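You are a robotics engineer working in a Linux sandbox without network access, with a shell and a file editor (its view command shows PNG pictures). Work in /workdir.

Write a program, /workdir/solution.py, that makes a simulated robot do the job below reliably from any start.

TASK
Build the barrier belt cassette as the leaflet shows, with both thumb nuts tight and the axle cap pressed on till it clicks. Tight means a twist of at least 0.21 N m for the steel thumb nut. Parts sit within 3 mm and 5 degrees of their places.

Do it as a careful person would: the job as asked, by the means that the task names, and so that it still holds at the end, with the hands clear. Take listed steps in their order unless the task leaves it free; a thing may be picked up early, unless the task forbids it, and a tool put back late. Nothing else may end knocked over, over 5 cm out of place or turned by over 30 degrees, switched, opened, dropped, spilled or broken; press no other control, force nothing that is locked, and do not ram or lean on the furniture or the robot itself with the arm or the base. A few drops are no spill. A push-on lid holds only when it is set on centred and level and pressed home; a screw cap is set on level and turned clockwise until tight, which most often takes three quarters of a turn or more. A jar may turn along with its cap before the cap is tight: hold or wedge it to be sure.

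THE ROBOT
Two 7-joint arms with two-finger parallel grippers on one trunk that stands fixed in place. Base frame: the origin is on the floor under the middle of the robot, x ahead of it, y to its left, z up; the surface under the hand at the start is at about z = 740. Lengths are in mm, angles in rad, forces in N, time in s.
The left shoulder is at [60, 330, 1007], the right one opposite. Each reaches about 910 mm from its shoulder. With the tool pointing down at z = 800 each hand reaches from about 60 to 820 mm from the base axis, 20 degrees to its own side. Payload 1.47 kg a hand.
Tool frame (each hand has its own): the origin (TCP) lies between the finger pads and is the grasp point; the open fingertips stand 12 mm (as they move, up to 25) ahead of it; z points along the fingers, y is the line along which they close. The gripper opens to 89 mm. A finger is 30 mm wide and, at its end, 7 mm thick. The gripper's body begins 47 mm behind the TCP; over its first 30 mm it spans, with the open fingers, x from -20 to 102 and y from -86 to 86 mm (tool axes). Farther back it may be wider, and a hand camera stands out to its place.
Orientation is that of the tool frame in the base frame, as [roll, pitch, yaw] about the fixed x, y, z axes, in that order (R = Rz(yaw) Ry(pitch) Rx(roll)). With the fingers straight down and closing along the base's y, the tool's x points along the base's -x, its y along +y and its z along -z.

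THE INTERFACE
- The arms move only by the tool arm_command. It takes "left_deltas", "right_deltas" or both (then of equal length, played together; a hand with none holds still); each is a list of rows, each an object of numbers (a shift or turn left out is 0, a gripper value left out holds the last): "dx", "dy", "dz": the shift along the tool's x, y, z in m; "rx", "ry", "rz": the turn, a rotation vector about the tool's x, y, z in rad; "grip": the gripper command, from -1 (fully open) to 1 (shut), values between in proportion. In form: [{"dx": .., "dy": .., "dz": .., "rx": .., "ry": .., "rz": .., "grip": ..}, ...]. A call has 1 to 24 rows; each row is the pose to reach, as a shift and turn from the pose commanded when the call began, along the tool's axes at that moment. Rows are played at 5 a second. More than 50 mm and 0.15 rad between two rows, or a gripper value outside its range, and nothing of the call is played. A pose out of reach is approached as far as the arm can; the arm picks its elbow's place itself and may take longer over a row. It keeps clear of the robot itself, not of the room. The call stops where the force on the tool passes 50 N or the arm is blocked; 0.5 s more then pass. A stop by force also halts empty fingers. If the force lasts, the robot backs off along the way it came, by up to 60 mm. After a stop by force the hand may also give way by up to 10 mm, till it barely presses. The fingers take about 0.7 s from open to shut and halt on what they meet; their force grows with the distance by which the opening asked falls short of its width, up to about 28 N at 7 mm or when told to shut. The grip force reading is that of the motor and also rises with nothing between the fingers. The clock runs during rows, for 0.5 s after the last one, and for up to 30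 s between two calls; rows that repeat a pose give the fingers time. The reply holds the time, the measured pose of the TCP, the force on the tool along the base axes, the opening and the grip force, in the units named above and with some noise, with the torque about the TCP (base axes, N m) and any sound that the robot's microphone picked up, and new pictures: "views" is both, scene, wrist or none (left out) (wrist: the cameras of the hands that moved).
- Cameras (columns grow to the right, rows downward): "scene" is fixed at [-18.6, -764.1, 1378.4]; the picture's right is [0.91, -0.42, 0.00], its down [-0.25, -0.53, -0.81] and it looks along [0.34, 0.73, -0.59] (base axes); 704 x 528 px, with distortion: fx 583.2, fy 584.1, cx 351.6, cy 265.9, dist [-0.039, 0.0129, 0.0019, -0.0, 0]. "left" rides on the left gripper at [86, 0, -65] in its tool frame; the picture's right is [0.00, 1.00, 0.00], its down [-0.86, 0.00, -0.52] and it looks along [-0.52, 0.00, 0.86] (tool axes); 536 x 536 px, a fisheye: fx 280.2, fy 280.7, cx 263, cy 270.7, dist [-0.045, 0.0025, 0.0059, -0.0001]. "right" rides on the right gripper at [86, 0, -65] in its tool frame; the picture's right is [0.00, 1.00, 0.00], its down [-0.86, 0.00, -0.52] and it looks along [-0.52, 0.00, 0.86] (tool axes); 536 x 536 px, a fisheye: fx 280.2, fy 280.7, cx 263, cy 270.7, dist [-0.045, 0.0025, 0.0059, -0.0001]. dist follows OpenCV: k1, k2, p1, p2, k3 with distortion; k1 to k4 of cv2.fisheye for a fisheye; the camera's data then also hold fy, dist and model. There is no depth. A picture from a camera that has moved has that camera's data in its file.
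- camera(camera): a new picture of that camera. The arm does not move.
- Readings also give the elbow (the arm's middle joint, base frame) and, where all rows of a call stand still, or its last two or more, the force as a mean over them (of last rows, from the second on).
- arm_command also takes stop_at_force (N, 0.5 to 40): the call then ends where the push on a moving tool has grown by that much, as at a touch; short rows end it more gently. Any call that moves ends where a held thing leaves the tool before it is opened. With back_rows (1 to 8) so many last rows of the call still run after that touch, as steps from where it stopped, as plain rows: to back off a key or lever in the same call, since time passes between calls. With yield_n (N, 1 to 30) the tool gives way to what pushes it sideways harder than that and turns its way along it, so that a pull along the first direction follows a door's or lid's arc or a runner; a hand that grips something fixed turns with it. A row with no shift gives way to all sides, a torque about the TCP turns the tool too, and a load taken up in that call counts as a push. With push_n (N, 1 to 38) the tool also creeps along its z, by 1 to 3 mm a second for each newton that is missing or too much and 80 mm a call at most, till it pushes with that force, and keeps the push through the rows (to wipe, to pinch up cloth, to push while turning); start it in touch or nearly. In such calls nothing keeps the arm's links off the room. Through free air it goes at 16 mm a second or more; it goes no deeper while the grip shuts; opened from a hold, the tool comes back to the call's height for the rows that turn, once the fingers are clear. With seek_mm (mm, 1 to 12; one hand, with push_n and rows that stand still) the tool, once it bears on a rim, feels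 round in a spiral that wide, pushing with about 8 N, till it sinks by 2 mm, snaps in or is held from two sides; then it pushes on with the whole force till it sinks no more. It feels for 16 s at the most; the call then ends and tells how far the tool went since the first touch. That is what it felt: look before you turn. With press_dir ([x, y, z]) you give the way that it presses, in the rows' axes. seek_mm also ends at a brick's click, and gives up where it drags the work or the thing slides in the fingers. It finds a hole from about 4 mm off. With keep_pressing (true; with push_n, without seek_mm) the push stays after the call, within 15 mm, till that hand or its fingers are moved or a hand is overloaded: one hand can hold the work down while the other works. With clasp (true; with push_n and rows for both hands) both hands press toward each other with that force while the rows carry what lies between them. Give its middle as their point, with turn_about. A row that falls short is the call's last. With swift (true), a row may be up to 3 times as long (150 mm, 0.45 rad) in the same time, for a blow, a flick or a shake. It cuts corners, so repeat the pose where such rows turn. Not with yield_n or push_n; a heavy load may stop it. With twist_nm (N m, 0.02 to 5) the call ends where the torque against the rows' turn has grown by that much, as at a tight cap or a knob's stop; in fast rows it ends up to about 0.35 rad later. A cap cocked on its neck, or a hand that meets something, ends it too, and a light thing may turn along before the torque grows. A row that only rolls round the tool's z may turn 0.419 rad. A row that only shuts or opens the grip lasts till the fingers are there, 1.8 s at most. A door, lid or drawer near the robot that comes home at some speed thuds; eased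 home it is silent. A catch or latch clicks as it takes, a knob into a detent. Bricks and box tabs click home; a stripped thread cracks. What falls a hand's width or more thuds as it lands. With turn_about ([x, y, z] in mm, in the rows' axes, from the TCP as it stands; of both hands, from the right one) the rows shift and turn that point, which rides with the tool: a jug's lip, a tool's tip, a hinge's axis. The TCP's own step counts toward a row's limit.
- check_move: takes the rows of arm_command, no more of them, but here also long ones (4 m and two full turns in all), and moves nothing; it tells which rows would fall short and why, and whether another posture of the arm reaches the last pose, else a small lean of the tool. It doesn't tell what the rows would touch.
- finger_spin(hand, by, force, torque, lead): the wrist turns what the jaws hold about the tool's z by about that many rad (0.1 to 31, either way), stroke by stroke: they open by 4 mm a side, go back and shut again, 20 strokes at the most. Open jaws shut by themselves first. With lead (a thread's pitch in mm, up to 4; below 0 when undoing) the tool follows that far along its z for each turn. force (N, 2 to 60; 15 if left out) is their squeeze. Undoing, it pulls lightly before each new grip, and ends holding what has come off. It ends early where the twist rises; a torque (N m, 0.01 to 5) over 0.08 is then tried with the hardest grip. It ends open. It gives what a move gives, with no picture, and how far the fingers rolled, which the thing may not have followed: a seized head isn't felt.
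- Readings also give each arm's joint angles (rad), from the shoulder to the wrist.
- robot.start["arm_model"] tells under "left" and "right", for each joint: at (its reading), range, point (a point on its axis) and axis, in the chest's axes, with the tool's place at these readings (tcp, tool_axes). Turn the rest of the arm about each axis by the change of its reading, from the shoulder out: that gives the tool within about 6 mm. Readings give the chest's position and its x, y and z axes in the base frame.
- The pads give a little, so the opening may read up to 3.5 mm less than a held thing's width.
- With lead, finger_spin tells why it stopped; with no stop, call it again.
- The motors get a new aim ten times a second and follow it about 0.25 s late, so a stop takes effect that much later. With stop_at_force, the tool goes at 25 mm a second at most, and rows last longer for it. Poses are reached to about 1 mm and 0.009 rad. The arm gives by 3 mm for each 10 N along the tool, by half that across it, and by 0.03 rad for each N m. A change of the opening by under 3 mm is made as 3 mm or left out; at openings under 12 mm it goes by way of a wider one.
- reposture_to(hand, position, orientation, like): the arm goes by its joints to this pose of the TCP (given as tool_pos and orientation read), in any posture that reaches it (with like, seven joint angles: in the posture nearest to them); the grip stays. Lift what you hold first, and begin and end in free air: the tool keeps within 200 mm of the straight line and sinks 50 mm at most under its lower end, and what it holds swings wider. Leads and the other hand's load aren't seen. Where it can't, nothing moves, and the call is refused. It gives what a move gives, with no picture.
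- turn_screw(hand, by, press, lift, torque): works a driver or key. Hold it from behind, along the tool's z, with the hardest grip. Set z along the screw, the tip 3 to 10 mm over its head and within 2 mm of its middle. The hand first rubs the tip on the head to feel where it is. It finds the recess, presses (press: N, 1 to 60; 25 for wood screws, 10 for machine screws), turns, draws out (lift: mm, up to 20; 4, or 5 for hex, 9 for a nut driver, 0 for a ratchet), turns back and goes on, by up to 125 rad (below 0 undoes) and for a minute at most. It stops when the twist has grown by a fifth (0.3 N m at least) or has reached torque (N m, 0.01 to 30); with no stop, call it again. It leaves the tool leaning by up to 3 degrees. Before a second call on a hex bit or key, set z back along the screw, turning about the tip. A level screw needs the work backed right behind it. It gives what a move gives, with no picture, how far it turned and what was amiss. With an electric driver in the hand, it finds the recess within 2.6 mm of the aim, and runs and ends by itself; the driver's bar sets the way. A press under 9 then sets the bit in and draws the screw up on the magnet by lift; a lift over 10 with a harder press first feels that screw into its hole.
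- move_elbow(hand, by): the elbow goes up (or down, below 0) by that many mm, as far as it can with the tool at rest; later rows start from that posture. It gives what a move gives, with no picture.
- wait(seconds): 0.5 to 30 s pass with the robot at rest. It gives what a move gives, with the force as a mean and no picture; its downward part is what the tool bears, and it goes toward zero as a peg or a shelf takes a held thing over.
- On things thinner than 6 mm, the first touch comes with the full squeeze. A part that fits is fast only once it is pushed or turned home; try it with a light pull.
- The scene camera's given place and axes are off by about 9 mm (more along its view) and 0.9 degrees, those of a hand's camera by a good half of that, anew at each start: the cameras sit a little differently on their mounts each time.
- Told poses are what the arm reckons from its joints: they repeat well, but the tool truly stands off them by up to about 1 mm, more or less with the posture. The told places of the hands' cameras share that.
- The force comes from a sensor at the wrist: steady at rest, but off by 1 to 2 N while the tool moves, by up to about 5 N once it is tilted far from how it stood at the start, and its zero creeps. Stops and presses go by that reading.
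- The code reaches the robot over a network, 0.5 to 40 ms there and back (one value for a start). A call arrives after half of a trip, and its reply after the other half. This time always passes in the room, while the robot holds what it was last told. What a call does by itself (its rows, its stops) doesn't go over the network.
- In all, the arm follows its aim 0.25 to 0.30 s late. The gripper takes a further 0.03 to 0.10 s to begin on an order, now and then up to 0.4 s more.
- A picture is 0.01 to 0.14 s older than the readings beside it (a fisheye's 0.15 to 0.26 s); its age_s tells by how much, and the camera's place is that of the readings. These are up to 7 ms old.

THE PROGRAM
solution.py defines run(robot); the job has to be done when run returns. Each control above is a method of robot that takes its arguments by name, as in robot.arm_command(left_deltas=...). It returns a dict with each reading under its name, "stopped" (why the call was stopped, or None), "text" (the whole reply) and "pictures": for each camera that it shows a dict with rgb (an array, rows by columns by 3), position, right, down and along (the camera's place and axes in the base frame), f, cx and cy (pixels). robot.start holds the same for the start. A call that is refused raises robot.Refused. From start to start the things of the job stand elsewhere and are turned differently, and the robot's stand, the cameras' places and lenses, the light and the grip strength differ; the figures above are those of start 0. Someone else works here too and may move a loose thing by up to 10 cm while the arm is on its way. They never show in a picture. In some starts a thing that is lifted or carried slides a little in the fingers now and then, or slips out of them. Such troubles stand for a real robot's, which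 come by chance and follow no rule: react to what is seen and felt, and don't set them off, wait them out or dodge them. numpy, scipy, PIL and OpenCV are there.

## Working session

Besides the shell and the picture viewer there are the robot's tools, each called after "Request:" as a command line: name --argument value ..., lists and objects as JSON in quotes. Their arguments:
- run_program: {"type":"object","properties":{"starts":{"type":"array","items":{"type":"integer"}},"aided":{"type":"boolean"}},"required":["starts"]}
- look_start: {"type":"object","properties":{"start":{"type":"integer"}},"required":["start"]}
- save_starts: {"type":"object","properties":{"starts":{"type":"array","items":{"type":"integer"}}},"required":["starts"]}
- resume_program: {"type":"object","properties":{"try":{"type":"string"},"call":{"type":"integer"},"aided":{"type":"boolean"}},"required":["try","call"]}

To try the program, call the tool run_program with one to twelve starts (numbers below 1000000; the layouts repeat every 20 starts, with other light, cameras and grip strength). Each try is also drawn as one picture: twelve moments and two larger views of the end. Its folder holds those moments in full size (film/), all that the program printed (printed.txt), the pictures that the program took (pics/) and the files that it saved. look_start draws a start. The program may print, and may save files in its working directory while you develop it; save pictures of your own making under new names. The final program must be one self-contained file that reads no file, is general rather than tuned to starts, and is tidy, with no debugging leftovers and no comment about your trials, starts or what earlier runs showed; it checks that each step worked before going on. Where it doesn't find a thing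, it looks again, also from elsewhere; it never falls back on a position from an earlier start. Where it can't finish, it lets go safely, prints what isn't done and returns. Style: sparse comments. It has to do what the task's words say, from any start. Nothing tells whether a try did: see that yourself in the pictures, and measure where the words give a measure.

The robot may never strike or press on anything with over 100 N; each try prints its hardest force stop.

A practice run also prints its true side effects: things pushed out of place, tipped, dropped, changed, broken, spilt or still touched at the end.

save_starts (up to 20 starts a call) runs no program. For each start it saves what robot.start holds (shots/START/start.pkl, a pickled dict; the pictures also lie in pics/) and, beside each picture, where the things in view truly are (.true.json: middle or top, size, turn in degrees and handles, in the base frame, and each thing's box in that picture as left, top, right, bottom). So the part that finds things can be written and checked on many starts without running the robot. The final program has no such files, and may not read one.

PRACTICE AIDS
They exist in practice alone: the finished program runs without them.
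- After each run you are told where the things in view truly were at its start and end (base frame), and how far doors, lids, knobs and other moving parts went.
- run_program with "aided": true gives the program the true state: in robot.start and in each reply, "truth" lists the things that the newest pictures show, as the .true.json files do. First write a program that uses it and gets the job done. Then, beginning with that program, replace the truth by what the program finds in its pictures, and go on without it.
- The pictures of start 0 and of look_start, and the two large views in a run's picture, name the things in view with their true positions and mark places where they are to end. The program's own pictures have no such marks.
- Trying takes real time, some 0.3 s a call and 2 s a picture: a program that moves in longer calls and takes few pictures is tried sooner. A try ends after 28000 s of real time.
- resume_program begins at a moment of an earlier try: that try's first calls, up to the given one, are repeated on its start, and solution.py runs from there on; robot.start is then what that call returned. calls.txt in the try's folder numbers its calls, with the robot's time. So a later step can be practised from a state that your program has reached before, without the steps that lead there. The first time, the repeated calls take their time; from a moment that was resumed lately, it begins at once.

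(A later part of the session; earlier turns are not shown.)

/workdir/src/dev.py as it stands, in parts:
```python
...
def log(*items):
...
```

Request:
run_program --starts '[4,24,44,12,16,18,19,7,9,11]' --aided true

```text
start 4: the program ran to its end; ended at 278 s after 202 calls; force stops 0; side effects: none; picture: runs/019_start4/film.png
truly, at the start (base frame, mm): cassette base middle [356.0, 41.0, 809.0], turned -88.0 degrees; nylon bush middle [471.0, -202.0, 747.0], turned 53.0 degrees; nylon bush middle [551.0, -28.0, 747.0], turned -161.0 degrees; spring drum middle [368.0, -141.0, 747.0], turned -120.0 degrees; red belt spool middle [477.0, 82.0, 765.0], turned 171.0 degrees; brake pad middle [261.0, -138.0, 747.0], turned 16.0 degrees; brake pad middle [212.0, -85.0, 747.0], turned -170.0 degrees; corner pillar middle [260.0, 267.0, 799.0], turned -88.0 degrees; corner pillar middle [261.0, 212.0, 799.0], turned -88.0 degrees; corner pillar middle [320.0, 269.0, 799.0], turned -88.0 degrees; corner pillar middle [321.0, 214.0, 799.0], turned -88.0 degrees; belt roller middle [263.0, 157.0, 796.0], turned -88.0 degrees; belt roller middle [323.0, 159.0, 796.0], turned -88.0 degrees; wall panel middle [353.0, -300.0, 798.0], turned 29.0 degrees; wall panel middle [377.0, -344.0, 798.0], turned 29.0 degrees; wall panel middle [401.0, -387.0, 798.0], turned 29.0 degrees
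truly, at the end (base frame, mm): cassette base middle [356.0, 40.0, 809.0], turned -88.0 degrees; nylon bush middle [471.0, -202.0, 747.0], turned 53.0 degrees; nylon bush middle [551.0, -28.0, 747.0], turned -161.0 degrees; spring drum middle [368.0, -141.0, 747.0], turned -120.0 degrees; red belt spool middle [477.0, 82.0, 765.0], turned 171.0 degrees; brake pad middle [355.0, 65.0, 759.0], turned 91.0 degrees; brake pad middle [356.0, 16.0, 759.0], turned -88.0 degrees; corner pillar middle [260.0, 267.0, 799.0], turned -88.0 degrees; corner pillar middle [261.0, 212.0, 799.0], turned -88.0 degrees; corner pillar middle [320.0, 269.0, 799.0], turned -88.0 degrees; corner pillar middle [321.0, 214.0, 799.0], turned -88.0 degrees; belt roller middle [263.0, 157.0, 796.0], turned -88.0 degrees; belt roller middle [323.0, 159.0, 796.0], turned -88.0 degrees; wall panel middle [353.0, -300.0, 798.0], turned 29.0 degrees; wall panel middle [377.0, -344.0, 798.0], turned 29.0 degrees; wall panel middle [401.0, -387.0, 798.0], turned 29.0 degrees
FAILED

start 24: the program ran to its end; ended at 783 s after 486 calls; force stops 0; side effects: none; picture: runs/019_start24/film.png
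truly, at the start (base frame, mm): cassette base middle [356.0, 41.0, 809.0], turned -88.0 degrees; nylon bush middle [471.0, -202.0, 747.0], turned 54.0 degrees; nylon bush middle [551.0, -28.0, 747.0], turned -161.0 degrees; spring drum middle [368.0, -141.0, 747.0], turned -120.0 degrees; red belt spool middle [477.0, 82.0, 765.0], turned 171.0 degrees; brake pad middle [261.0, -138.0, 747.0], turned 16.0 degrees; brake pad middle [212.0, -85.0, 747.0], turned -170.0 degrees; corner pillar middle [260.0, 267.0, 799.0], turned -88.0 degrees; corner pillar middle [261.0, 212.0, 799.0], turned -88.0 degrees; corner pillar middle [320.0, 269.0, 799.0], turned -88.0 degrees; corner pillar middle [321.0, 214.0, 799.0], turned -88.0 degrees; belt roller middle [263.0, 157.0, 796.0], turned -88.0 degrees; belt roller middle [323.0, 159.0, 796.0], turned -88.0 degrees; wall panel middle [353.0, -300.0, 798.0], turned 29.0 degrees; wall panel middle [377.0, -344.0, 798.0], turned 29.0 degrees; wall panel middle [402.0, -387.0, 798.0], turned 29.0 degrees
truly, at the end (base frame, mm): cassette base middle [356.0, 41.0, 809.0], turned -88.0 degrees; red belt spool middle [356.0, 40.0, 805.0], turned -52.0 degrees; corner pillar middle [403.0, 91.0, 799.0], turned 154.0 degrees; corner pillar middle [308.0, -10.0, 799.0], turned -71.0 degrees; corner pillar middle [306.0, 88.0, 799.0], turned 34.0 degrees; corner pillar middle [407.0, -7.0, 799.0], turned 48.0 degrees; belt roller middle [305.0, 50.0, 796.0], turned -27.0 degrees; belt roller middle [305.0, 28.0, 796.0], turned -41.0 degrees; wall panel middle [358.0, -12.0, 798.0], turned 2.0 degrees; wall panel middle [409.0, 42.0, 798.0], turned 92.0 degrees; cassette lid middle [355.0, 40.0, 855.0], turned -88.0 degrees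; steel thumb nut middle [382.0, 332.0, 748.0], turned 4.0 degrees; steel thumb nut middle [453.0, 325.0, 748.0], turned 167.0 degrees; axle cap middle [449.0, -96.0, 748.0], turned -99.0 degrees; pillar board middle [291.0, 213.0, 756.0], turned -88.0 degrees; leaflet middle [711.0, -110.0, 873.0], turned -81.0 degrees

start 44: the program ran to its end; ended at 783 s after 477 calls; force stops 0; side effects: none; picture: runs/019_start44/film.png
truly, at the start (base frame, mm): cassette base middle [356.0, 41.0, 809.0], turned -88.0 degrees; nylon bush middle [471.0, -202.0, 747.0], turned 53.0 degrees; nylon bush middle [551.0, -28.0, 747.0], turned -161.0 degrees; spring drum middle [368.0, -141.0, 747.0], turned -120.0 degrees; red belt spool middle [477.0, 82.0, 765.0], turned 171.0 degrees; brake pad middle [261.0, -138.0, 747.0], turned 16.0 degrees; brake pad middle [212.0, -85.0, 747.0], turned -170.0 degrees; corner pillar middle [260.0, 267.0, 799.0], turned -88.0 degrees; corner pillar middle [261.0, 212.0, 799.0], turned -88.0 degrees; corner pillar middle [320.0, 269.0, 799.0], turned -88.0 degrees; corner pillar middle [321.0, 214.0, 799.0], turned -88.0 degrees; belt roller middle [263.0, 157.0, 796.0], turned -88.0 degrees; belt roller middle [323.0, 159.0, 796.0], turned -88.0 degrees; wall panel middle [353.0, -300.0, 798.0], turned 29.0 degrees; wall panel middle [377.0, -344.0, 798.0], turned 29.0 degrees; wall panel middle [401.0, -387.0, 798.0], turned 29.0 degrees
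truly, at the end (base frame, mm): cassette base middle [356.0, 41.0, 809.0], turned -88.0 degrees; corner pillar middle [403.0, 91.0, 799.0], turned -71.0 degrees; corner pillar middle [309.0, -10.0, 799.0], turned -70.0 degrees; corner pillar middle [407.0, -6.0, 799.0], turned -11.0 degrees; corner pillar middle [306.0, 88.0, 799.0], turned 48.0 degrees; belt roller middle [305.0, 50.0, 796.0], turned -26.0 degrees; belt roller middle [306.0, 28.0, 796.0], turned -36.0 degrees; wall panel middle [358.0, -12.0, 798.0], turned 2.0 degrees; wall panel middle [409.0, 42.0, 798.0], turned 92.0 degrees; cassette lid middle [356.0, 40.0, 855.0], turned -89.0 degrees; steel thumb nut middle [382.0, 332.0, 748.0], turned 4.0 degrees; steel thumb nut middle [453.0, 325.0, 748.0], turned 166.0 degrees; axle cap middle [449.0, -97.0, 748.0], turned -99.0 degrees; pillar board middle [291.0, 213.0, 756.0], turned -88.0 degrees; leaflet middle [711.0, -110.0, 873.0], turned -81.0 degrees; panel stand middle [378.0, -340.0, 753.0], turned -60.0 degrees

start 12: the program ran to its end; ended at 481 s after 292 calls; force stops 0; side effects: none; picture: runs/019_start12/film.png
truly, at the start (base frame, mm): cassette base middle [449.0, -19.0, 809.0], turned -167.0 degrees; nylon bush middle [327.0, 93.0, 747.0], turned 157.0 degrees; nylon bush middle [677.0, -25.0, 747.0], turned -48.0 degrees; spring drum middle [547.0, -197.0, 747.0], turned -78.0 degrees; red belt spool middle [611.0, -294.0, 765.0], turned 15.0 degrees; brake pad middle [372.0, -403.0, 747.0], turned -63.0 degrees; brake pad middle [481.0, -124.0, 747.0], turned 177.0 degrees; corner pillar middle [400.0, 206.0, 799.0], turned -80.0 degrees; corner pillar middle [410.0, 152.0, 799.0], turned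 -80.0 degrees; corner pillar middle [459.0, 216.0, 799.0], turned -80.0 degrees; corner pillar middle [469.0, 162.0, 799.0], turned -80.0 degrees; belt roller middle [419.0, 98.0, 796.0], turned -80.0 degrees; belt roller middle [478.0, 108.0, 796.0], turned -80.0 degrees; wall panel middle [490.0, -315.0, 798.0], turned 1.0 degrees; wall panel middle [491.0, -365.0, 798.0], turned 1.0 degrees; wall panel middle [492.0, -415.0, 798.0], turned 1.0 degrees
truly, at the end (base frame, mm): cassette base middle [448.0, -19.0, 809.0], turned -166.0 degrees; nylon bush middle [448.0, -20.0, 837.0], turned -169.0 degrees; spring drum middle [448.0, -19.0, 773.0], turned 34.0 degrees; red belt spool middle [449.0, -20.0, 805.0], turned -137.0 degrees; brake pad middle [473.0, -13.0, 759.0], turned -167.0 degrees; corner pillar middle [400.0, 206.0, 799.0], turned -80.0 degrees; corner pillar middle [410.0, 152.0, 799.0], turned -80.0 degrees; corner pillar middle [459.0, 216.0, 799.0], turned -80.0 degrees; corner pillar middle [469.0, 162.0, 799.0], turned -80.0 degrees; belt roller middle [447.0, 33.0, 796.0], turned 84.0 degrees; belt roller middle [426.0, 27.0, 796.0], turned 58.0 degrees; wall panel middle [490.0, -315.0, 798.0], turned 1.0 degrees; wall panel middle [491.0, -365.0, 798.0], turned 1.0 degrees; wall panel middle [492.0, -415.0, 798.0], turned 1.0 degrees; cassette lid middle [472.0, 367.0, 750.0], turned -42.0 degrees; steel thumb nut middle [590.0, 24.0, 748.0], turned 2.0 degrees
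FAILED

start 16: the program ran to its end; ended at 253 s after 156 calls; force stops 0; side effects: none; picture: runs/019_start16/film.png
truly, at the start (base frame, mm): cassette base middle [380.0, -125.0, 809.0], turned -103.0 degrees; nylon bush middle [247.0, -323.0, 747.0], turned 11.0 degrees; nylon bush middle [522.0, -65.0, 747.0], turned 20.0 degrees; spring drum middle [505.0, -276.0, 747.0], turned -70.0 degrees; red belt spool middle [256.0, -516.0, 765.0], turned 147.0 degrees; brake pad middle [259.0, -425.0, 747.0], turned 120.0 degrees; brake pad middle [400.0, -517.0, 747.0], turned 25.0 degrees; corner pillar middle [266.0, 198.0, 799.0], turned -72.0 degrees; corner pillar middle [283.0, 146.0, 799.0], turned -72.0 degrees; corner pillar middle [323.0, 217.0, 799.0], turned -72.0 degrees; corner pillar middle [340.0, 164.0, 799.0], turned -72.0 degrees; belt roller middle [299.0, 94.0, 796.0], turned -72.0 degrees; belt roller middle [356.0, 112.0, 796.0], turned -72.0 degrees; wall panel middle [367.0, -254.0, 798.0], turned -8.0 degrees; wall panel middle [360.0, -303.0, 798.0], turned -8.0 degrees; wall panel middle [354.0, -353.0, 798.0], turned -8.0 degrees
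truly, at the end (base frame, mm): cassette base middle [380.0, -125.0, 809.0], turned -103.0 degrees; nylon bush middle [247.0, -323.0, 747.0], turned 11.0 degrees; nylon bush middle [522.0, -65.0, 747.0], turned 20.0 degrees; spring drum middle [505.0, -276.0, 747.0], turned -70.0 degrees; red belt spool middle [256.0, -515.0, 765.0], turned 145.0 degrees; brake pad middle [303.0, -495.0, 747.0], turned 121.0 degrees; brake pad middle [375.0, -149.0, 759.0], turned -103.0 degrees; corner pillar middle [266.0, 198.0, 799.0], turned -72.0 degrees; corner pillar middle [283.0, 146.0, 799.0], turned -72.0 degrees; corner pillar middle [323.0, 217.0, 799.0], turned -72.0 degrees; corner pillar middle [340.0, 164.0, 799.0], turned -72.0 degrees; belt roller middle [299.0, 94.0, 796.0], turned -72.0 degrees; belt roller middle [356.0, 112.0, 796.0], turned -72.0 degrees; wall panel middle [367.0, -254.0, 798.0], turned -8.0 degrees; wall panel middle [360.0, -303.0, 798.0], turned -8.0 degrees; wall panel middle [354.0, -353.0, 798.0], turned -8.0 degrees
FAILED

start 18: the program ran to its end; ended at 859 s after 546 calls; force stops 0; side effects: none; picture: runs/019_start18/film.png
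truly, at the start (base frame, mm): cassette base middle [516.0, -51.0, 809.0], turned 82.0 degrees; nylon bush middle [301.0, 16.0, 747.0], turned -177.0 degrees; nylon bush middle [363.0, 36.0, 747.0], turned 118.0 degrees; spring drum middle [300.0, -92.0, 747.0], turned 76.0 degrees; red belt spool middle [544.0, -426.0, 765.0], turned 52.0 degrees; brake pad middle [473.0, 116.0, 747.0], turned -77.0 degrees; brake pad middle [378.0, -83.0, 747.0], turned 78.0 degrees; corner pillar middle [314.0, 313.0, 799.0], turned -85.0 degrees; corner pillar middle [318.0, 258.0, 799.0], turned -85.0 degrees; corner pillar middle [374.0, 318.0, 799.0], turned -85.0 degrees; corner pillar middle [378.0, 263.0, 799.0], turned -85.0 degrees; belt roller middle [323.0, 204.0, 796.0], turned -85.0 degrees; belt roller middle [382.0, 208.0, 796.0], turned -85.0 degrees; wall panel middle [485.0, -187.0, 798.0], turned 8.0 degrees; wall panel middle [492.0, -237.0, 798.0], turned 8.0 degrees; wall panel middle [499.0, -286.0, 798.0], turned 8.0 degrees
truly, at the end (base frame, mm): cassette base middle [517.0, -51.0, 809.0], turned 82.0 degrees; nylon bush middle [517.0, -51.0, 837.0], turned 169.0 degrees; spring drum middle [517.0, -51.0, 773.0], turned 131.0 degrees; red belt spool middle [517.0, -51.0, 805.0], turned 149.0 degrees; brake pad middle [513.0, -76.0, 759.0], turned 83.0 degrees; corner pillar middle [559.0, -107.0, 799.0], turned -18.0 degrees; corner pillar middle [572.0, -10.0, 799.0], turned -94.0 degrees; corner pillar middle [476.0, 4.0, 799.0], turned 27.0 degrees; corner pillar middle [461.0, -93.0, 799.0], turned -64.0 degrees; belt roller middle [569.0, -48.0, 796.0], turned 116.0 degrees; belt roller middle [566.0, -69.0, 796.0], turned -49.0 degrees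; wall panel middle [524.0, 1.0, 798.0], turned -8.0 degrees; wall panel middle [464.0, -44.0, 798.0], turned 82.0 degrees; wall panel middle [509.0, -104.0, 798.0], turned -8.0 degrees; cassette lid middle [526.0, 250.0, 750.0], turned -13.0 degrees; steel thumb nut middle [461.0, 466.0, 748.0], turned -167.0 degrees
FAILED

start 19: the program ran to its end; ended at 651 s after 411 calls; force stops 0; side effects: bc pillar1 is still touched; picture: runs/019_start19/film.png
truly, at the start (base frame, mm): cassette base middle [453.0, -49.0, 809.0], turned 88.0 degrees; nylon bush middle [450.0, -408.0, 747.0], turned 108.0 degrees; nylon bush middle [547.0, -329.0, 747.0], turned -165.0 degrees; spring drum middle [315.0, -5.0, 747.0], turned -15.0 degrees; red belt spool middle [503.0, -162.0, 765.0], turned 83.0 degrees; brake pad middle [346.0, -113.0, 747.0], turned -174.0 degrees; brake pad middle [412.0, -470.0, 747.0], turned -160.0 degrees; corner pillar middle [330.0, 180.0, 799.0], turned -88.0 degrees; corner pillar middle [332.0, 126.0, 799.0], turned -88.0 degrees; corner pillar middle [390.0, 182.0, 799.0], turned -88.0 degrees; corner pillar middle [392.0, 127.0, 799.0], turned -88.0 degrees; belt roller middle [333.0, 71.0, 796.0], turned -88.0 degrees; belt roller middle [393.0, 72.0, 796.0], turned -88.0 degrees; wall panel middle [365.0, -233.0, 798.0], turned 3.0 degrees; wall panel middle [368.0, -283.0, 798.0], turned 3.0 degrees; wall panel middle [371.0, -333.0, 798.0], turned 3.0 degrees
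truly, at the end (base frame, mm): cassette base middle [453.0, -50.0, 809.0], turned 88.0 degrees; nylon bush middle [453.0, -49.0, 837.0], turned -150.0 degrees; spring drum middle [453.0, -49.0, 773.0], turned -30.0 degrees; red belt spool middle [452.0, -49.0, 805.0], turned 174.0 degrees; brake pad middle [452.0, -74.0, 759.0], turned -91.0 degrees; brake pad middle [454.0, -24.0, 759.0], turned -92.0 degrees; corner pillar middle [330.0, 181.0, 799.0], turned -89.0 degrees; corner pillar middle [495.0, -4.0, 940.0], turned -177.0 degrees; corner pillar middle [406.0, 1.0, 799.0], turned 44.0 degrees; corner pillar middle [500.0, -100.0, 799.0], turned 16.0 degrees; belt roller middle [504.0, -62.0, 796.0], turned -30.0 degrees; belt roller middle [504.0, -40.0, 796.0], turned -45.0 degrees; wall panel middle [365.0, -233.0, 798.0], turned 3.0 degrees; wall panel middle [368.0, -283.0, 798.0], turned 3.0 degrees; wall panel middle [371.0, -333.0, 798.0], turned 3.0 degrees; cassette lid middle [558.0, 113.0, 750.0], turned -90.0 degrees
FAILED

start 7: the program ran to its end; ended at 166 s after 109 calls; force stops 0; side effects: none; picture: runs/019_start7/film.png
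truly, at the start (base frame, mm): cassette base middle [400.0, 108.0, 809.0], turned 88.0 degrees; nylon bush middle [455.0, -61.0, 747.0], turned 130.0 degrees; nylon bush middle [560.0, 45.0, 747.0], turned -22.0 degrees; spring drum middle [301.0, -126.0, 747.0], turned -105.0 degrees; red belt spool middle [573.0, 137.0, 765.0], turned -130.0 degrees; brake pad middle [521.0, -118.0, 747.0], turned -32.0 degrees; brake pad middle [544.0, -40.0, 747.0], turned 64.0 degrees; corner pillar middle [318.0, 336.0, 799.0], turned -98.0 degrees; corner pillar middle [310.0, 281.0, 799.0], turned -98.0 degrees; corner pillar middle [377.0, 327.0, 799.0], turned -98.0 degrees; corner pillar middle [370.0, 273.0, 799.0], turned -98.0 degrees; belt roller middle [303.0, 227.0, 796.0], turned -98.0 degrees; belt roller middle [362.0, 218.0, 796.0], turned -98.0 degrees; wall panel middle [490.0, -247.0, 798.0], turned 11.0 degrees; wall panel middle [500.0, -296.0, 798.0], turned 11.0 degrees; wall panel middle [510.0, -345.0, 798.0], turned 11.0 degrees
truly, at the end (base frame, mm): cassette base middle [400.0, 108.0, 809.0], turned 88.0 degrees; nylon bush middle [455.0, -61.0, 747.0], turned 130.0 degrees; nylon bush middle [560.0, 45.0, 747.0], turned -22.0 degrees; spring drum middle [301.0, -126.0, 747.0], turned -105.0 degrees; red belt spool middle [573.0, 137.0, 765.0], turned -130.0 degrees; brake pad middle [432.0, 73.0, 759.0], turned -24.0 degrees; brake pad middle [401.0, 133.0, 759.0], turned 88.0 degrees; corner pillar middle [318.0, 336.0, 799.0], turned -98.0 degrees; corner pillar middle [310.0, 281.0, 799.0], turned -98.0 degrees; corner pillar middle [377.0, 327.0, 799.0], turned -98.0 degrees; corner pillar middle [370.0, 273.0, 799.0], turned -98.0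 degrees; belt roller middle [303.0, 227.0, 796.0], turned -98.0 degrees; belt roller middle [362.0, 218.0, 796.0], turned -98.0 degrees; wall panel middle [490.0, -247.0, 798.0], turned 11.0 degrees; wall panel middle [500.0, -296.0, 798.0], turned 11.0 degrees; wall panel middle [510.0, -345.0, 798.0], turned 11.0 degrees
FAILED

start 9: the program ran to its end; ended at 774 s after 476 calls; force stops 0; side effects: bc panel2 is still touched; picture: runs/019_start9/film.png
truly, at the start (base frame, mm): cassette base middle [522.0, -113.0, 809.0], turned 88.0 degrees; nylon bush middle [303.0, -447.0, 747.0], turned 52.0 degrees; nylon bush middle [462.0, -580.0, 747.0], turned -142.0 degrees; spring drum middle [297.0, -244.0, 747.0], turned 129.0 degrees; red belt spool middle [408.0, -297.0, 765.0], turned 144.0 degrees; brake pad middle [270.0, 35.0, 747.0], turned -97.0 degrees; brake pad middle [320.0, -44.0, 747.0], turned -124.0 degrees; corner pillar middle [352.0, 233.0, 799.0], turned -94.0 degrees; corner pillar middle [348.0, 178.0, 799.0], turned -94.0 degrees; corner pillar middle [411.0, 229.0, 799.0], turned -94.0 degrees; corner pillar middle [408.0, 174.0, 799.0], turned -94.0 degrees; belt roller middle [344.0, 123.0, 796.0], turned -94.0 degrees; belt roller middle [404.0, 119.0, 796.0], turned -94.0 degrees; wall panel middle [561.0, -253.0, 798.0], turned 3.0 degrees; wall panel middle [563.0, -303.0, 798.0], turned 3.0 degrees; wall panel middle [566.0, -353.0, 798.0], turned 3.0 degrees
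truly, at the end (base frame, mm): cassette base middle [522.0, -113.0, 809.0], turned 88.0 degrees; nylon bush middle [523.0, -113.0, 837.0], turned 120.0 degrees; spring drum middle [523.0, -112.0, 773.0], turned 97.0 degrees; red belt spool middle [522.0, -112.0, 805.0], turned -128.0 degrees; brake pad middle [524.0, -88.0, 759.0], turned -92.0 degrees; brake pad middle [522.0, -137.0, 759.0], turned -91.0 degrees; corner pillar middle [472.0, -160.0, 799.0], turned 40.0 degrees; corner pillar middle [570.0, -163.0, 799.0], turned -142.0 degrees; corner pillar middle [573.0, -65.0, 799.0], turned 84.0 degrees; corner pillar middle [475.0, -62.0, 799.0], turned 36.0 degrees; belt roller middle [573.0, -125.0, 796.0], turned -126.0 degrees; belt roller middle [574.0, -103.0, 796.0], turned 39.0 degrees; wall panel middle [470.0, -111.0, 798.0], turned 88.0 degrees; wall panel middle [521.0, -166.0, 798.0], turned -2.0 degrees; wall panel middle [522.0, -61.0, 938.0], turned -2.0 degrees; cassette lid middle [556.0, 47.0, 750.0], turned -70.0 degrees
FAILED

start 11: the program ran to its end; ended at 705 s after 426 calls; force stops 0; side effects: bc panel0 is still touched; picture: runs/019_start11/film.png
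truly, at the start (base frame, mm): cassette base middle [469.0, -107.0, 809.0], turned -150.0 degrees; nylon bush middle [455.0, -322.0, 747.0], turned -128.0 degrees; nylon bush middle [354.0, -221.0, 747.0], turned 97.0 degrees; spring drum middle [505.0, -467.0, 747.0], turned 155.0 degrees; red belt spool middle [650.0, -121.0, 765.0], turned -10.0 degrees; brake pad middle [661.0, -188.0, 747.0], turned -111.0 degrees; brake pad middle [332.0, -180.0, 747.0], turned 52.0 degrees; corner pillar middle [349.0, 186.0, 799.0], turned -73.0 degrees; corner pillar middle [365.0, 134.0, 799.0], turned -73.0 degrees; corner pillar middle [406.0, 203.0, 799.0], turned -73.0 degrees; corner pillar middle [422.0, 151.0, 799.0], turned -73.0 degrees; belt roller middle [380.0, 81.0, 796.0], turned -73.0 degrees; belt roller middle [438.0, 98.0, 796.0], turned -73.0 degrees; wall panel middle [583.0, -267.0, 798.0], turned -9.0 degrees; wall panel middle [575.0, -316.0, 798.0], turned -9.0 degrees; wall panel middle [567.0, -366.0, 798.0], turned -9.0 degrees
truly, at the end (base frame, mm): cassette base middle [469.0, -107.0, 809.0], turned -150.0 degrees; nylon bush middle [469.0, -107.0, 837.0], turned 8.0 degrees; spring drum middle [469.0, -107.0, 773.0], turned -40.0 degrees; red belt spool middle [469.0, -107.0, 805.0], turned 141.0 degrees; brake pad middle [491.0, -94.0, 759.0], turned 30.0 degrees; brake pad middle [448.0, -120.0, 759.0], turned 31.0 degrees; corner pillar middle [452.0, -175.0, 799.0], turned 93.0 degrees; corner pillar middle [537.0, -125.0, 799.0], turned 16.0 degrees; corner pillar middle [487.0, -40.0, 799.0], turned 138.0 degrees; corner pillar middle [402.0, -90.0, 799.0], turned -87.0 degrees; belt roller middle [434.0, -69.0, 796.0], turned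 -88.0 degrees; belt roller middle [453.0, -58.0, 796.0], turned 107.0 degrees; wall panel middle [515.0, -80.0, 948.0], turned -60.0 degrees; wall panel middle [575.0, -316.0, 798.0], turned -9.0 degrees; wall panel middle [567.0, -366.0, 798.0], turned -9.0 degrees; cassette lid middle [555.0, 99.0, 750.0], turned 85.0 degrees
FAILED
```

```bash
cd /workdir; cat > tr <<'E'
#!/bin/bash
# tr RUN N : context before each trouble
for d in runs/$1*; do echo "== $d"; grep -v "head pan\|  base (\|  seat \[" $d/log.txt | grep -v '^ \|^Traceback\|^$' | grep -i -B${2:-3} "trouble\|Failed\|Error" | cut -c1-${3:-190}; done
E
chmod +x tr; mv tr tb; for s in 4 7 12 16 18; do ./tb 019_start$s/ 4 ; done 2>/dev/null | head -0; for s in 4 7 12 16 18; do d=runs/019_start$s;  echo "== $d"; grep -v "  base (\|  seat \[" $d/log.txt | sed "s/head pan.*//" | grep -v '^ \|^Traceback\|^$\|> [a-z_]* *$' | tail -14 | cut -c1-200; done
```

```text
== runs/019_start4
[176]     true brake pad [393.0, 105.0, 912.0] [904.0, 919.0] yaw 104.00 tilt 176
[177]     true brake pad [393.0, 105.0, 912.0] [904.0, 919.0] yaw 104.00 tilt 176
[177]   held [-0.26  0.3  -0.   -0.    0.01 -0.14] [0.46]
[177]   free [ 0.26  0.27 -0.49  0.   -0.11 -0.18] [0.43] foot (393.4 105.5 165.3 @-88.6)
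[178]     true brake pad [356.0, 67.0, 890.0] [883.0, 898.0] yaw 104.00 tilt 176
[184]   tap 0 0 1.20 [-0.28 -0.29  3.55] hover [ 0.14 -0.11  0.22] -0.03 F [ 0.69  0.69 -2.8 ] T [0.02 0.05 0.  ]
[188]   tap 0 0 1.20 [-0.44  0.01  3.7 ] hover [0.15 0.11 0.23] -0.05 F [ 1.63  0.93 -3.45] T [0.01 0.07 0.01]
[189]     > arm_command stopped in row 3 (right hand): the held thing left the tool
[192]   tap 0.60 0 1.20 [-0.47  0.16  3.84] hover [0.02 0.15 0.52] -0.03 F [ 0.49  0.06 -3.37] T [-0.03 -0.03  0.  ]
[192]   trouble it slipped (358.0 68.7 51.1 @58.9) 0.00 [ 0.53 -0.3  -2.66]
[194]   TROUBLE it slipped (358.0 68.7 51.1 @58.9) 0.00 [ 0.5 -0.4  2.9]
[202]   looked over [('spool', array([476.,  81.]), 3.0), ('lid', array([511., 197.]), 1.8), ('roller', array([263., 157.]), 1.8), ('cap', array([449., -96.]), 1.7), ('roller', array([323., 159.]), 1.
[202] Traceback (most recent call last):
ValueError: max() iterable argument is empty
== runs/019_start7
[88]   gripped 23.20 [ 0.  -0.5  0.2]
[90]     true brake pad [545.0, -39.0, 912.0] [905.0, 919.0] yaw 64.00 tilt 0
[91]     true brake pad [361.0, 174.0, 911.0] [905.0, 918.0] yaw 94.00 tilt 0
[92]     true brake pad [361.0, 173.0, 912.0] [905.0, 918.0] yaw 94.00 tilt 0
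[93]     true brake pad [361.0, 173.0, 912.0] [905.0, 918.0] yaw 94.00 tilt 0
[93]   held [-0.41 -0.04 -0.    0.   -0.01 -0.02] [1.]
[93]   free [-0.26 -0.03 -0.09  0.   -0.44 -0.04] [1.] foot (361.1 173.2 165.1 @94.0)
[94]     true brake pad [399.0, 134.0, 890.0] [883.0, 897.0] yaw 88.00 tilt 0
[100]   tap 0 0 1.20 [-0.01  0.3   1.17] hover [ 0.33 -0.02  0.17] -0.04 F [-0.16  0.12 -0.14] T [ 0.    0.04 -0.01]
[101]   tap 0 0 2.40 [-0.21  0.65  0.17] hover [ 0.33 -0.02  0.17] -0.04 F [ 0.01  0.07 -0.31] T [ 0.02 -0.   -0.01]
[102]   tap 0 0 3.60 [-0.41  0.19 -0.33] hover [ 0.33 -0.02  0.17] -0.04 F [ 0.02 -0.14 -1.01] T [-0.01  0.   -0.  ]
[109]   seated (-0.3 -0.9 -0.2 @0.1) 0.80 1.00
[109] Traceback (most recent call last):
ValueError: max() iterable argument is empty
== runs/019_start12
[275]     true nylon bush [370.0, -37.0, 911.0] [904.0, 918.0] yaw -165.00 tilt 0
[275]   held [ 0.37 -0.21  0.    0.   -0.03 -0.  ] [0.81]
[275]   free [-0.55 -0.23  0.75  0.   -1.09 -0.  ] [0.81] foot (370.7 -36.8 164.1 @-161.9)
[276]     true nylon bush [448.0, -19.0, 890.0] [883.0, 897.0] yaw -170.00 tilt 0
[277]     true nylon bush [448.0, -19.0, 888.0] [881.0, 895.0] yaw -170.00 tilt 0
[278]     true nylon bush [448.0, -19.0, 887.0] [880.0, 894.0] yaw -170.00 tilt 0
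[279]     true nylon bush [448.0, -19.0, 877.0] [870.0, 884.0] yaw -170.00 tilt 0
[279]   enter 0 0 True 130.82 [-0.   -0.41  0.1 ] [-0.02 -0.09  0.  ]
[281]   lowered False 90.51 87.50 [-0.95  0.09 -4.9 ]
[283]   TROUBLE the hand caught on the cassette (447.8 -19.7 179.8 @-166.6) 30.00 [-0.3  0.1 -0.1]
[289]     > arm_command right hand out of reach, approached as far as the arm can: row 10 (row 10: the arm is stretched; short by 16.0 mm and 0.087 rad)
[292]   looked over [('nut', array([591.,  24.]), 1.4)]
[292] Traceback (most recent call last):
ValueError: max() iterable argument is empty
== runs/019_start16
[122]   TROUBLE the way to it is blocked (301.6 -500.2 77.7 @-92.3) 32.90 [0.1 0.1 0. ]
[130]   looked over [('panel', array([ 354., -353.]), 2.6), ('spool', array([ 257., -515.]), 2.4), ('pad', array([ 303., -495.]), 1.9), ('bush', array([ 248., -323.]), 1.3)]
[130]   rating -16.77 clearance -2.97
[130] 1 pad [-25.   0.] right (303.0 -495.5 0.0 @-58.0) rolls [122.   9.] 209.00
[134]   follow (303.2 -495.7 0.0 @-58.9) 0.94 0.93
[135]   TROUBLE the way to it is blocked (304.8 -491.8 71.6 @88.2) 33.60 [-0.1  0.1  0.8]
[143]   looked over [('panel', array([ 354., -353.]), 2.5), ('spool', array([ 256., -515.]), 2.2), ('pad', array([ 303., -495.]), 2.0), ('bush', array([ 248., -322.]), 1.3)]
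[143]   rating -45.13 clearance -3.49
[143] 1 pad [-25.   0.] right (303.1 -495.5 0.0 @121.1) rolls [303.   9.] 226.80
[147]   follow (302.8 -495.4 0.0 @120.8) 1.00 0.93
[148]   TROUBLE the way to it is blocked (301.9 -500.1 77.5 @-92.3) 32.90 [-0.1  0.2  0.5]
[156]   looked over [('panel', array([ 354., -353.]), 2.4), ('spool', array([ 256., -514.]), 2.3), ('pad', array([ 303., -496.]), 2.2), ('bush', array([ 248., -323.]), 1.3), ('panel', array([ 360., -3
[156] Traceback (most recent call last):
<run_path>.Failed: no more tries
== runs/019_start18
[514] 14 panel [52.3  0. ] right (485.3 -185.9 12.0 @8.3) rolls [350. 137.] 813.90
[518]   follow (466.5 -190.8 12.0 @8.1) 0.56 0.77
[521]   follow (454.0 -193.2 12.0 @9.0) 0.36 0.67
[521]   TROUBLE it is no longer there (466.6 -190.5 142.8 @8.1) 14.40 [ 0.   0.4 -0.1]
[529]   looked over [('panel', array([ 485., -186.]), 2.1)]
[529]   rating 51.39 clearance 33.76
[529] 14 panel [52.3  0. ] left (485.0 -186.1 12.0 @-171.8) rolls [239. 207.] 838.70
[534]   follow (506.2 -182.8 12.0 @-171.8) 0.53 0.71
[537]   follow (511.6 -181.6 12.0 @-171.0) 0.29 0.56
[537]   TROUBLE it is no longer there (505.9 -182.9 142.6 @-171.8) 14.00 [ 0.2 -0.2  0.1]
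[543]     > arm_command left hand out of reach, approached as far as the arm can: row 1 (row 1: the arm is stretched; short by 10.0 mm and 0.052 rad)
[546]   looked over [('panel', array([ 507., -182.]), 1.1)]
[546] Traceback (most recent call last):
<run_path>.Failed: no more tries
```

```bash
cd /workdir && cat > lg <<'E'
#!/bin/bash
# lg RUN width
for d in runs/$1; do echo "== $d"; sed "s/head pan.*//" $d/log.txt | grep -v '^ \|^Traceback\|^$\|> [a-z_]* *$\|> [a-z_]* *{' | awk '{k=$0; sub(/^\[[0-9]*\]/,"",k); if (k!=p) print; p=k}' | cut -c1-${2:-170}; done
E
./lg 019_start4 170 | grep -v "  base (\|  seat \[" | sed -n 4,75p; ./lg 019_start7 | grep -v "  base (\|  seat \[" | sed -n 4,30p
```

```text
[51] aside [505.0, 505.0]
[51]   rating 163.98 clearance 29.34
[51] 0 pad [25.  0.] right (211.8 -84.7 0.0 @-171.7) rolls [162. 255.] 76.20
[57]   follow (212.0 -85.1 0.0 @-170.5) 1.00 1.00
[60]   follow (212.0 -85.7 0.0 @-170.4) 1.00 1.00
[62]   gripped 23.10 [ 0.1  0.  -0.2]
[64]     true brake pad [212.0, -86.0, 911.0] [905.0, 918.0] yaw -171.00 tilt 0
[65]     true brake pad [397.0, -23.0, 912.0] [905.0, 919.0] yaw -96.00 tilt 0
[67]   held [-0.12 -0.14  0.02 -0.   -0.07  0.05] [0.93]
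[67]   free [-0.41 -0.17  0.51  0.   -1.09  0.14] [0.93] foot (397.0 -23.7 164.9 @-95.5)
[68]     true brake pad [358.0, 14.0, 890.0] [884.0, 897.0] yaw -89.00 tilt 0
[74]   tap 0 0 1.20 [-0.   -0.2   2.02] hover [0.57 0.17 0.3 ] -0.10 F [-0.15  0.17 -0.55] T [ 0.05  0.01 -0.  ]
[75]   tap 0 0 2.40 [ 0.09 -0.71 -0.08] hover [0.57 0.17 0.3 ] -0.10 F [-0.07  0.16 -0.22] T [ 0.03 -0.01 -0.  ]
[76]   tap 0 0 3.60 [-0.15 -0.17 -1.08] hover [0.57 0.17 0.3 ] -0.10 F [-1.88 -1.57 -1.4 ] T [ 0.07 -0.06 -0.02]
[83]   seated (-0.6 0.4 -1.1 @-0.1) 0.78 1.00
[83]   rating 129.64 clearance 50.00
[83] 1 pad [-25.   0.] left (260.8 -137.9 0.0 @16.2) rolls [230. 100.] 133.90
[89]   follow (260.0 -138.4 0.0 @16.8) 1.00 1.00
[92]   follow (259.8 -138.2 -0.0 @16.3) 1.00 1.00
[94]   gripped 23.10 [-0.1 -0.2 -0.1]
[96]     > arm_command heard: thud stopped in row 5 (left hand): the held thing left the tool
[96]   TROUBLE it did not come up (256.6 -135.5 200.5 @163.2) 0.00 [-0.5 -0.2 -0.5]
[104]   looked over [('panel', array([ 353., -301.]), 2.7), ('pad', array([ 309., -210.]), 2.6), ('drum', array([ 367., -142.]), 2.3), ('cap', array([449., -96.]), 1.7)]
[104]   rating 114.19 clearance 30.97
[104] 1 pad [-25.   0.] right (309.3 -209.6 0.0 @76.2) rolls [197.   5.] 164.40
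[109]   follow (310.2 -209.0 0.0 @76.1) 1.00 1.00
[112]   follow (309.8 -209.3 0.0 @76.0) 1.00 1.00
[114]   gripped 23.10 [ 0.1 -0.3 -0.2]
[116]     true brake pad [310.0, -208.0, 912.0] [906.0, 919.0] yaw -104.00 tilt 180
[117]     true brake pad [393.0, 103.0, 912.0] [905.0, 919.0] yaw 91.00 tilt 180
[118]     true brake pad [393.0, 103.0, 912.0] [906.0, 919.0] yaw 91.00 tilt 180
[119]   held [ 0.26  0.12  0.02 -0.01 -0.07 -0.01] [1.]
[119]   free [-0.12  0.14  0.55 -0.01 -0.61  0.03] [1.] foot (393.1 103.5 165.7 @-89.0)
[120]     true brake pad [356.0, 68.0, 889.0] [882.0, 897.0] yaw 102.00 tilt 176
[126]   tap 0 0 1.20 [ 0.91 -0.37  3.82] hover [-0.26  0.01  0.26] 0.03 F [ 2.83  0.5  -4.36] T [-0.02  0.09  0.01]
[130]   tap 0 0 1.20 [-0.77  0.57  4.08] hover [-0.12  0.19 -0.02] 0.02 F [ 1.89  0.68 -2.91] T [-0.04  0.06 -0.  ]
[134]   tap 0.60 0 1.20 [ 0.49 -0.17  3.69] hover [-0.2   0.1   0.17] 0.02 F [ 2.22  0.1  -4.18] T [0.02 0.09 0.01]
[138]   tap -0.60 0 1.20 [-1.41  0.25  4.1 ] hover [-0.1   0.05  0.09] 0.02 F [ 1.99  0.58 -3.31] T [0.03 0.07 0.02]
[142]   tap 0 0.60 1.20 [0.02 1.32 3.57] hover [-0.32 -0.08  0.24] 0.04 F [ 2.39  0.96 -4.32] T [ 0.05  0.05 -0.  ]
[146]   tap 0 -0.60 1.20 [ 0.02 -0.71  3.78] hover [-0.18  0.32  0.18] 0.02 F [ 1.85  0.01 -3.05] T [-0.01  0.1   0.  ]
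[150]   tap 1.20 0 1.20 [ 0.74 -0.04  3.81] hover [-0.64  0.21  0.41] 0.06 F [ 0.88  0.73 -3.98] T [ 0.02 -0.01  0.  ]
[154]   tap -1.20 0 1.20 [-1.23  0.17  3.77] hover [-0.17  0.32  0.08] 0.01 F [ 8.62 -0.2  -7.  ] T [-0.17 -0.49  0.21]
[158]   tap 0.64 0.64 1.20 [-0.18  0.42  3.25] hover [-0.44  0.11  0.23] 0.06 F [ 0.88 -0.07 -2.39] T [-0.02 -0.01  0.01]
[162]   tap -0.64 0.64 1.20 [-0.45  0.89  3.65] hover [-0.17 -0.04  0.17] 0.01 F [ 1.36  0.79 -2.88] T [0.07 0.04 0.01]
[166]   tap -0.64 -0.64 1.20 [-1.44  0.6   3.28] hover [-0.34  0.21 -0.05] 0.04 F [ 1.39  1.14 -3.28] T [-0.    0.04  0.  ]
[170]   tap 0.64 -0.64 1.20 [ 0.29 -1.05  3.76] hover [-0.89  0.36  0.37] 0.11 F [ 4.15  0.07 -4.56] T [-0.04  0.06  0.01]
[170]   trouble it does not go in (358.4 68.0 50.6 @59.0) 22.40 [ 3.63 -0.06 -3.94]
[173]     true brake pad [355.0, 65.0, 881.0] [873.0, 888.0] yaw 105.00 tilt 176
[174]     true brake pad [355.0, 65.0, 910.0] [903.0, 918.0] yaw 105.00 tilt 176
[175]     true brake pad [394.0, 106.0, 911.0] [904.0, 919.0] yaw 104.00 tilt 176
[176]     true brake pad [393.0, 105.0, 912.0] [904.0, 919.0] yaw 104.00 tilt 176
[177]   held [-0.26  0.3  -0.   -0.    0.01 -0.14] [0.46]
[177]   free [ 0.26  0.27 -0.49  0.   -0.11 -0.18] [0.43] foot (393.4 105.5 165.3 @-88.6)
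[178]     true brake pad [356.0, 67.0, 890.0] [883.0, 898.0] yaw 104.00 tilt 176
[184]   tap 0 0 1.20 [-0.28 -0.29  3.55] hover [ 0.14 -0.11  0.22] -0.03 F [ 0.69  0.69 -2.8 ] T [0.02 0.05 0.  ]
[188]   tap 0 0 1.20 [-0.44  0.01  3.7 ] hover [0.15 0.11 0.23] -0.05 F [ 1.63  0.93 -3.45] T [0.01 0.07 0.01]
[189]     > arm_command stopped in row 3 (right hand): the held thing left the tool
[192]   tap 0.60 0 1.20 [-0.47  0.16  3.84] hover [0.02 0.15 0.52] -0.03 F [ 0.49  0.06 -3.37] T [-0.03 -0.03  0.  ]
[192]   trouble it slipped (358.0 68.7 51.1 @58.9) 0.00 [ 0.53 -0.3  -2.66]
[194]   TROUBLE it slipped (358.0 68.7 51.1 @58.9) 0.00 [ 0.5 -0.4  2.9]
[202]   looked over [('spool', array([476.,  81.]), 3.0), ('lid', array([511., 197.]), 1.8), ('roller', array([263., 157.]), 1.8), ('cap', array([449., -96.]), 1.7), ('ro
[202] Traceback (most recent call last):
ValueError: max() iterable argument is empty
[51] aside [455.0, 530.0]
[51]   rating 165.00 clearance 45.41
[51] 0 pad [25.  0.] right (519.6 -117.5 0.0 @147.7) rolls [155.  67.] 72.60
[57]   follow (520.1 -118.1 0.0 @147.6) 1.00 1.00
[60]   follow (520.4 -117.3 -0.1 @147.7) 1.00 1.00
[62]   gripped 23.20 [ 0.2 -0.5  0.2]
[64]     true brake pad [521.0, -117.0, 913.0] [906.0, 919.0] yaw -32.00 tilt 0
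[65]     true brake pad [362.0, 174.0, 911.0] [904.0, 918.0] yaw -86.00 tilt 0
[66]     true brake pad [363.0, 173.0, 911.0] [904.0, 918.0] yaw -86.00 tilt 0
[67]   held [ 0.2  -0.1   0.02  0.   -0.05 -0.01] [1.]
[67]   free [ 0.16 -0.11  0.21  0.01 -0.9  -0.02] [1.] foot (362.6 173.4 164.7 @93.9)
[68]     true brake pad [399.0, 135.0, 890.0] [883.0, 896.0] yaw -92.00 tilt 0
[69]     > arm_command stopped in row 19 (right hand): the held thing left the tool
[69]   trouble the way down is blocked (395.4 138.5 85.8 @120.3) 0.00 [0.29 0.07 0.15]
[71]   TROUBLE the way down is blocked (395.4 138.5 85.9 @120.3) 0.00 [ 0.1 -0.4  0. ]
[79]   looked over [('spool', array([572., 136.]), 2.0), ('cap', array([510.,  12.]), 1.9), ('roller', array([362., 218.]), 1.7), ('roller', array([302., 227.]), 1.6), ('
[79]   rating 170.00 clearance 28.52
[79] 0 pad [25.  0.] right (543.6 -39.2 0.0 @63.5) rolls [64. 66.] 120.80
[83]   follow (544.1 -39.8 0.0 @64.0) 1.00 1.00
[86]   follow (544.7 -40.0 0.0 @63.9) 1.00 1.00
[88]   gripped 23.20 [ 0.  -0.5  0.2]
[90]     true brake pad [545.0, -39.0, 912.0] [905.0, 919.0] yaw 64.00 tilt 0
[91]     true brake pad [361.0, 174.0, 911.0] [905.0, 918.0] yaw 94.00 tilt 0
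[92]     true brake pad [361.0, 173.0, 912.0] [905.0, 918.0] yaw 94.00 tilt 0
[93]   held [-0.41 -0.04 -0.    0.   -0.01 -0.02] [1.]
[93]   free [-0.26 -0.03 -0.09  0.   -0.44 -0.04] [1.] foot (361.1 173.2 165.1 @94.0)
[94]     true brake pad [399.0, 134.0, 890.0] [883.0, 897.0] yaw 88.00 tilt 0
```

```bash
cd /workdir && ./lg 019_start19 170 | grep -v "  base (\|  seat \[" | tail -42;  ./lg 019_start9 | grep -v "  base (\|  seat \[\|true" | tail -24
```

```text
[359]   follow (331.9 125.7 12.1 @30.0) 0.73 1.00
[361]   gripped 15.70 [-0.9 -0.7  0.6]
[363]     true corner pillar [331.0, 125.0, 935.0] [888.0, 982.0] yaw -78.00 tilt 1
[364]     > arm_command heard: thud stopped in row 16 (left hand): the held thing left the tool
[364]   trouble it did not get to the cassette (366.6 -18.2 253.6 @142.1) 0.00 [-0.55  0.43 -0.7 ]
[366]   TROUBLE it did not get to the cassette (366.5 -18.4 253.5 @142.0) 0.00 [-0.6 -0.2  1. ]
[374]   looked over [('pillar', array([363.,  -4.]), 1.7)]
[374]   rating 138.38 clearance 20.55
[374] 10 pillar [ 49. -49.] left (362.8 -4.4 12.0 @15.0) rolls [ 63. 215.] 600.70
[378]   follow (356.9 -4.9 12.0 @15.0) 0.56 1.00
[381]   follow (352.5 -5.9 12.0 @15.0) 0.46 1.00
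[383]   gripped 15.10 [-0.2 -0.2  0.9]
[385]     true corner pillar [362.0, -4.0, 940.0] [893.0, 987.0] yaw 22.00 tilt 0
[386]     true corner pillar [364.0, -43.0, 941.0] [894.0, 988.0] yaw 172.00 tilt 1
[387]     true corner pillar [364.0, -43.0, 941.0] [894.0, 987.0] yaw 172.00 tilt 1
[388]   held [-0.09 -0.55 -0.    0.06  0.01  0.  ] [0.18]
[388]   free [ 1.13 -0.27  2.92  0.05  3.23 -0.  ] [0.42] foot (373.2 -46.7 165.8 @164.7)
[389]     true corner pillar [493.0, -1.0, 919.0] [872.0, 965.0] yaw -174.00 tilt 1
[390]     true corner pillar [493.0, -1.0, 912.0] [865.0, 959.0] yaw -176.00 tilt 1
[390]   trouble the way down is blocked (503.3 -2.2 226.2 @178.5) 15.10 [-0.4   0.21 -0.4 ]
[391]     true corner pillar [493.0, -1.0, 912.0] [865.0, 959.0] yaw -176.00 tilt 1
[393]     true corner pillar [493.0, -1.0, 940.0] [894.0, 987.0] yaw -176.00 tilt 1
[394]     true corner pillar [363.0, -44.0, 940.0] [893.0, 987.0] yaw 171.00 tilt 1
[396]   held [ 0.   -0.16  0.    0.03 -0.01  0.  ] [0.21]
[396]   free [-3.03 -0.92  3.92 -0.08 -4.37 -0.  ] [0.42] foot (373.1 -46.5 164.7 @165.0)
[397]     true corner pillar [493.0, -2.0, 919.0] [872.0, 966.0] yaw -176.00 tilt 1
[398]     true corner pillar [494.0, -2.0, 912.0] [865.0, 959.0] yaw -177.00 tilt 1
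[398]   trouble the way down is blocked (504.2 -3.0 226.8 @178.1) 15.10 [-0.61 -0.28 -0.6 ]
[399]     true corner pillar [494.0, -2.0, 912.0] [865.0, 959.0] yaw -177.00 tilt 1
[401]     true corner pillar [494.0, -2.0, 940.0] [893.0, 987.0] yaw -177.00 tilt 1
[402]     true corner pillar [363.0, -43.0, 940.0] [893.0, 987.0] yaw 170.00 tilt 1
[404]   held [-1.33 -0.68 -0.01 -0.03  0.01 -0.  ] [0.28]
[404]   free [-2.69 -0.43  3.83 -0.09 -4.59 -0.  ] [0.47] foot (373.3 -45.7 164.9 @165.0)
[405]     true corner pillar [495.0, -3.0, 919.0] [872.0, 966.0] yaw -177.00 tilt 1
[406]     true corner pillar [495.0, -3.0, 912.0] [865.0, 959.0] yaw -177.00 tilt 1
[406]   trouble the way down is blocked (505.5 -4.4 226.6 @178.0) 15.10 [-0.89  0.23 -0.9 ]
[407]     true corner pillar [495.0, -3.0, 912.0] [865.0, 959.0] yaw -177.00 tilt 1
[409]     true corner pillar [495.0, -4.0, 941.0] [894.0, 987.0] yaw -177.00 tilt 1
[409]   TROUBLE it does not go in (505.4 -4.3 254.6 @178.0) 15.10 [-0.1 -0.4  0.1]
[410]     true corner pillar [495.0, -4.0, 940.0] [893.0, 987.0] yaw -177.00 tilt 1
[411] Traceback (most recent call last):
<run_path>.Failed: it does not go in
[421]   seated (-0.4 0.7 0.4 @-0.0) 0.95 1.00
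[421]   rating 120.79 clearance 50.00
[421] 14 panel [52.3  0. ] right (565.5 -353.7 12.0 @-176.4) rolls [186. 148.] 686.70
[426]   follow (565.3 -353.1 12.0 @-176.6) 0.64 1.00
[429]   follow (564.9 -353.2 12.0 @-176.5) 0.73 1.00
[431]   gripped 4.00 [ 0.5 -0.9  0. ]
[436]   held [ 1.56  0.23  0.   -0.1   0.11  0.02] [0.71]
[436]   free [ 0.7   0.23  0.53 -0.08  0.86  0.02] [0.72] foot (442.4 -110.7 166.0 @177.8)
[441]   enter 0 0 True 17.74 [ 2.58 -0.79 -0.99] [ 0.27 -0.06 -0.07]
[443]   lowered False 17.74 10.00 [ 1.72  0.44 -1.5 ]
[443]   trouble it sticks on the way down (522.8 -60.5 105.8 @178.2) 4.00 [ 1.72  0.44 -1.5 ]
[450]   held [ 0.14 -0.24  0.   -0.08  0.03 -0.02] [0.67]
[450]   free [-0.46 -0.23  0.41 -0.06  0.51 -0.02] [0.7] foot (444.3 -110.7 164.7 @177.7)
[455]   enter 0 0 False 28.78 [ 1.1   0.17 -0.52] [0.17 0.15 0.  ]
[457]   enter 0.64 0.64 True 18.22 [ 0.94 -1.94 -0.38] [0.33 0.05 0.03]
[459]   enter -0.64 0.64 True 17.82 [ 1.63 -1.96 -0.38] [0.37 0.   0.  ]
[461]   lowered False 17.62 10.00 [ 1.73 -1.96  0.12]
[461]   trouble it sticks on the way down (522.6 -61.7 105.6 @178.0) 4.00 [ 1.73 -1.96  0.12]
[468]   held [ 1.01 -0.24  0.   -0.05  0.1  -0.01] [0.64]
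[468]   free [-0.65 -0.27  1.3  -0.08  1.41 -0.  ] [0.67] foot (445.0 -111.5 164.2 @178.0)
[470]   trouble the way down is blocked (520.9 -60.5 123.7 @178.0) 4.00 [ 0.22  0.59 -0.5 ]
[474]   TROUBLE it does not go in (521.4 -61.6 252.7 @178.0) 4.00 [ 0.4 -1.  -0.6]
[476] Traceback (most recent call last):
<run_path>.Failed: it does not go in
```

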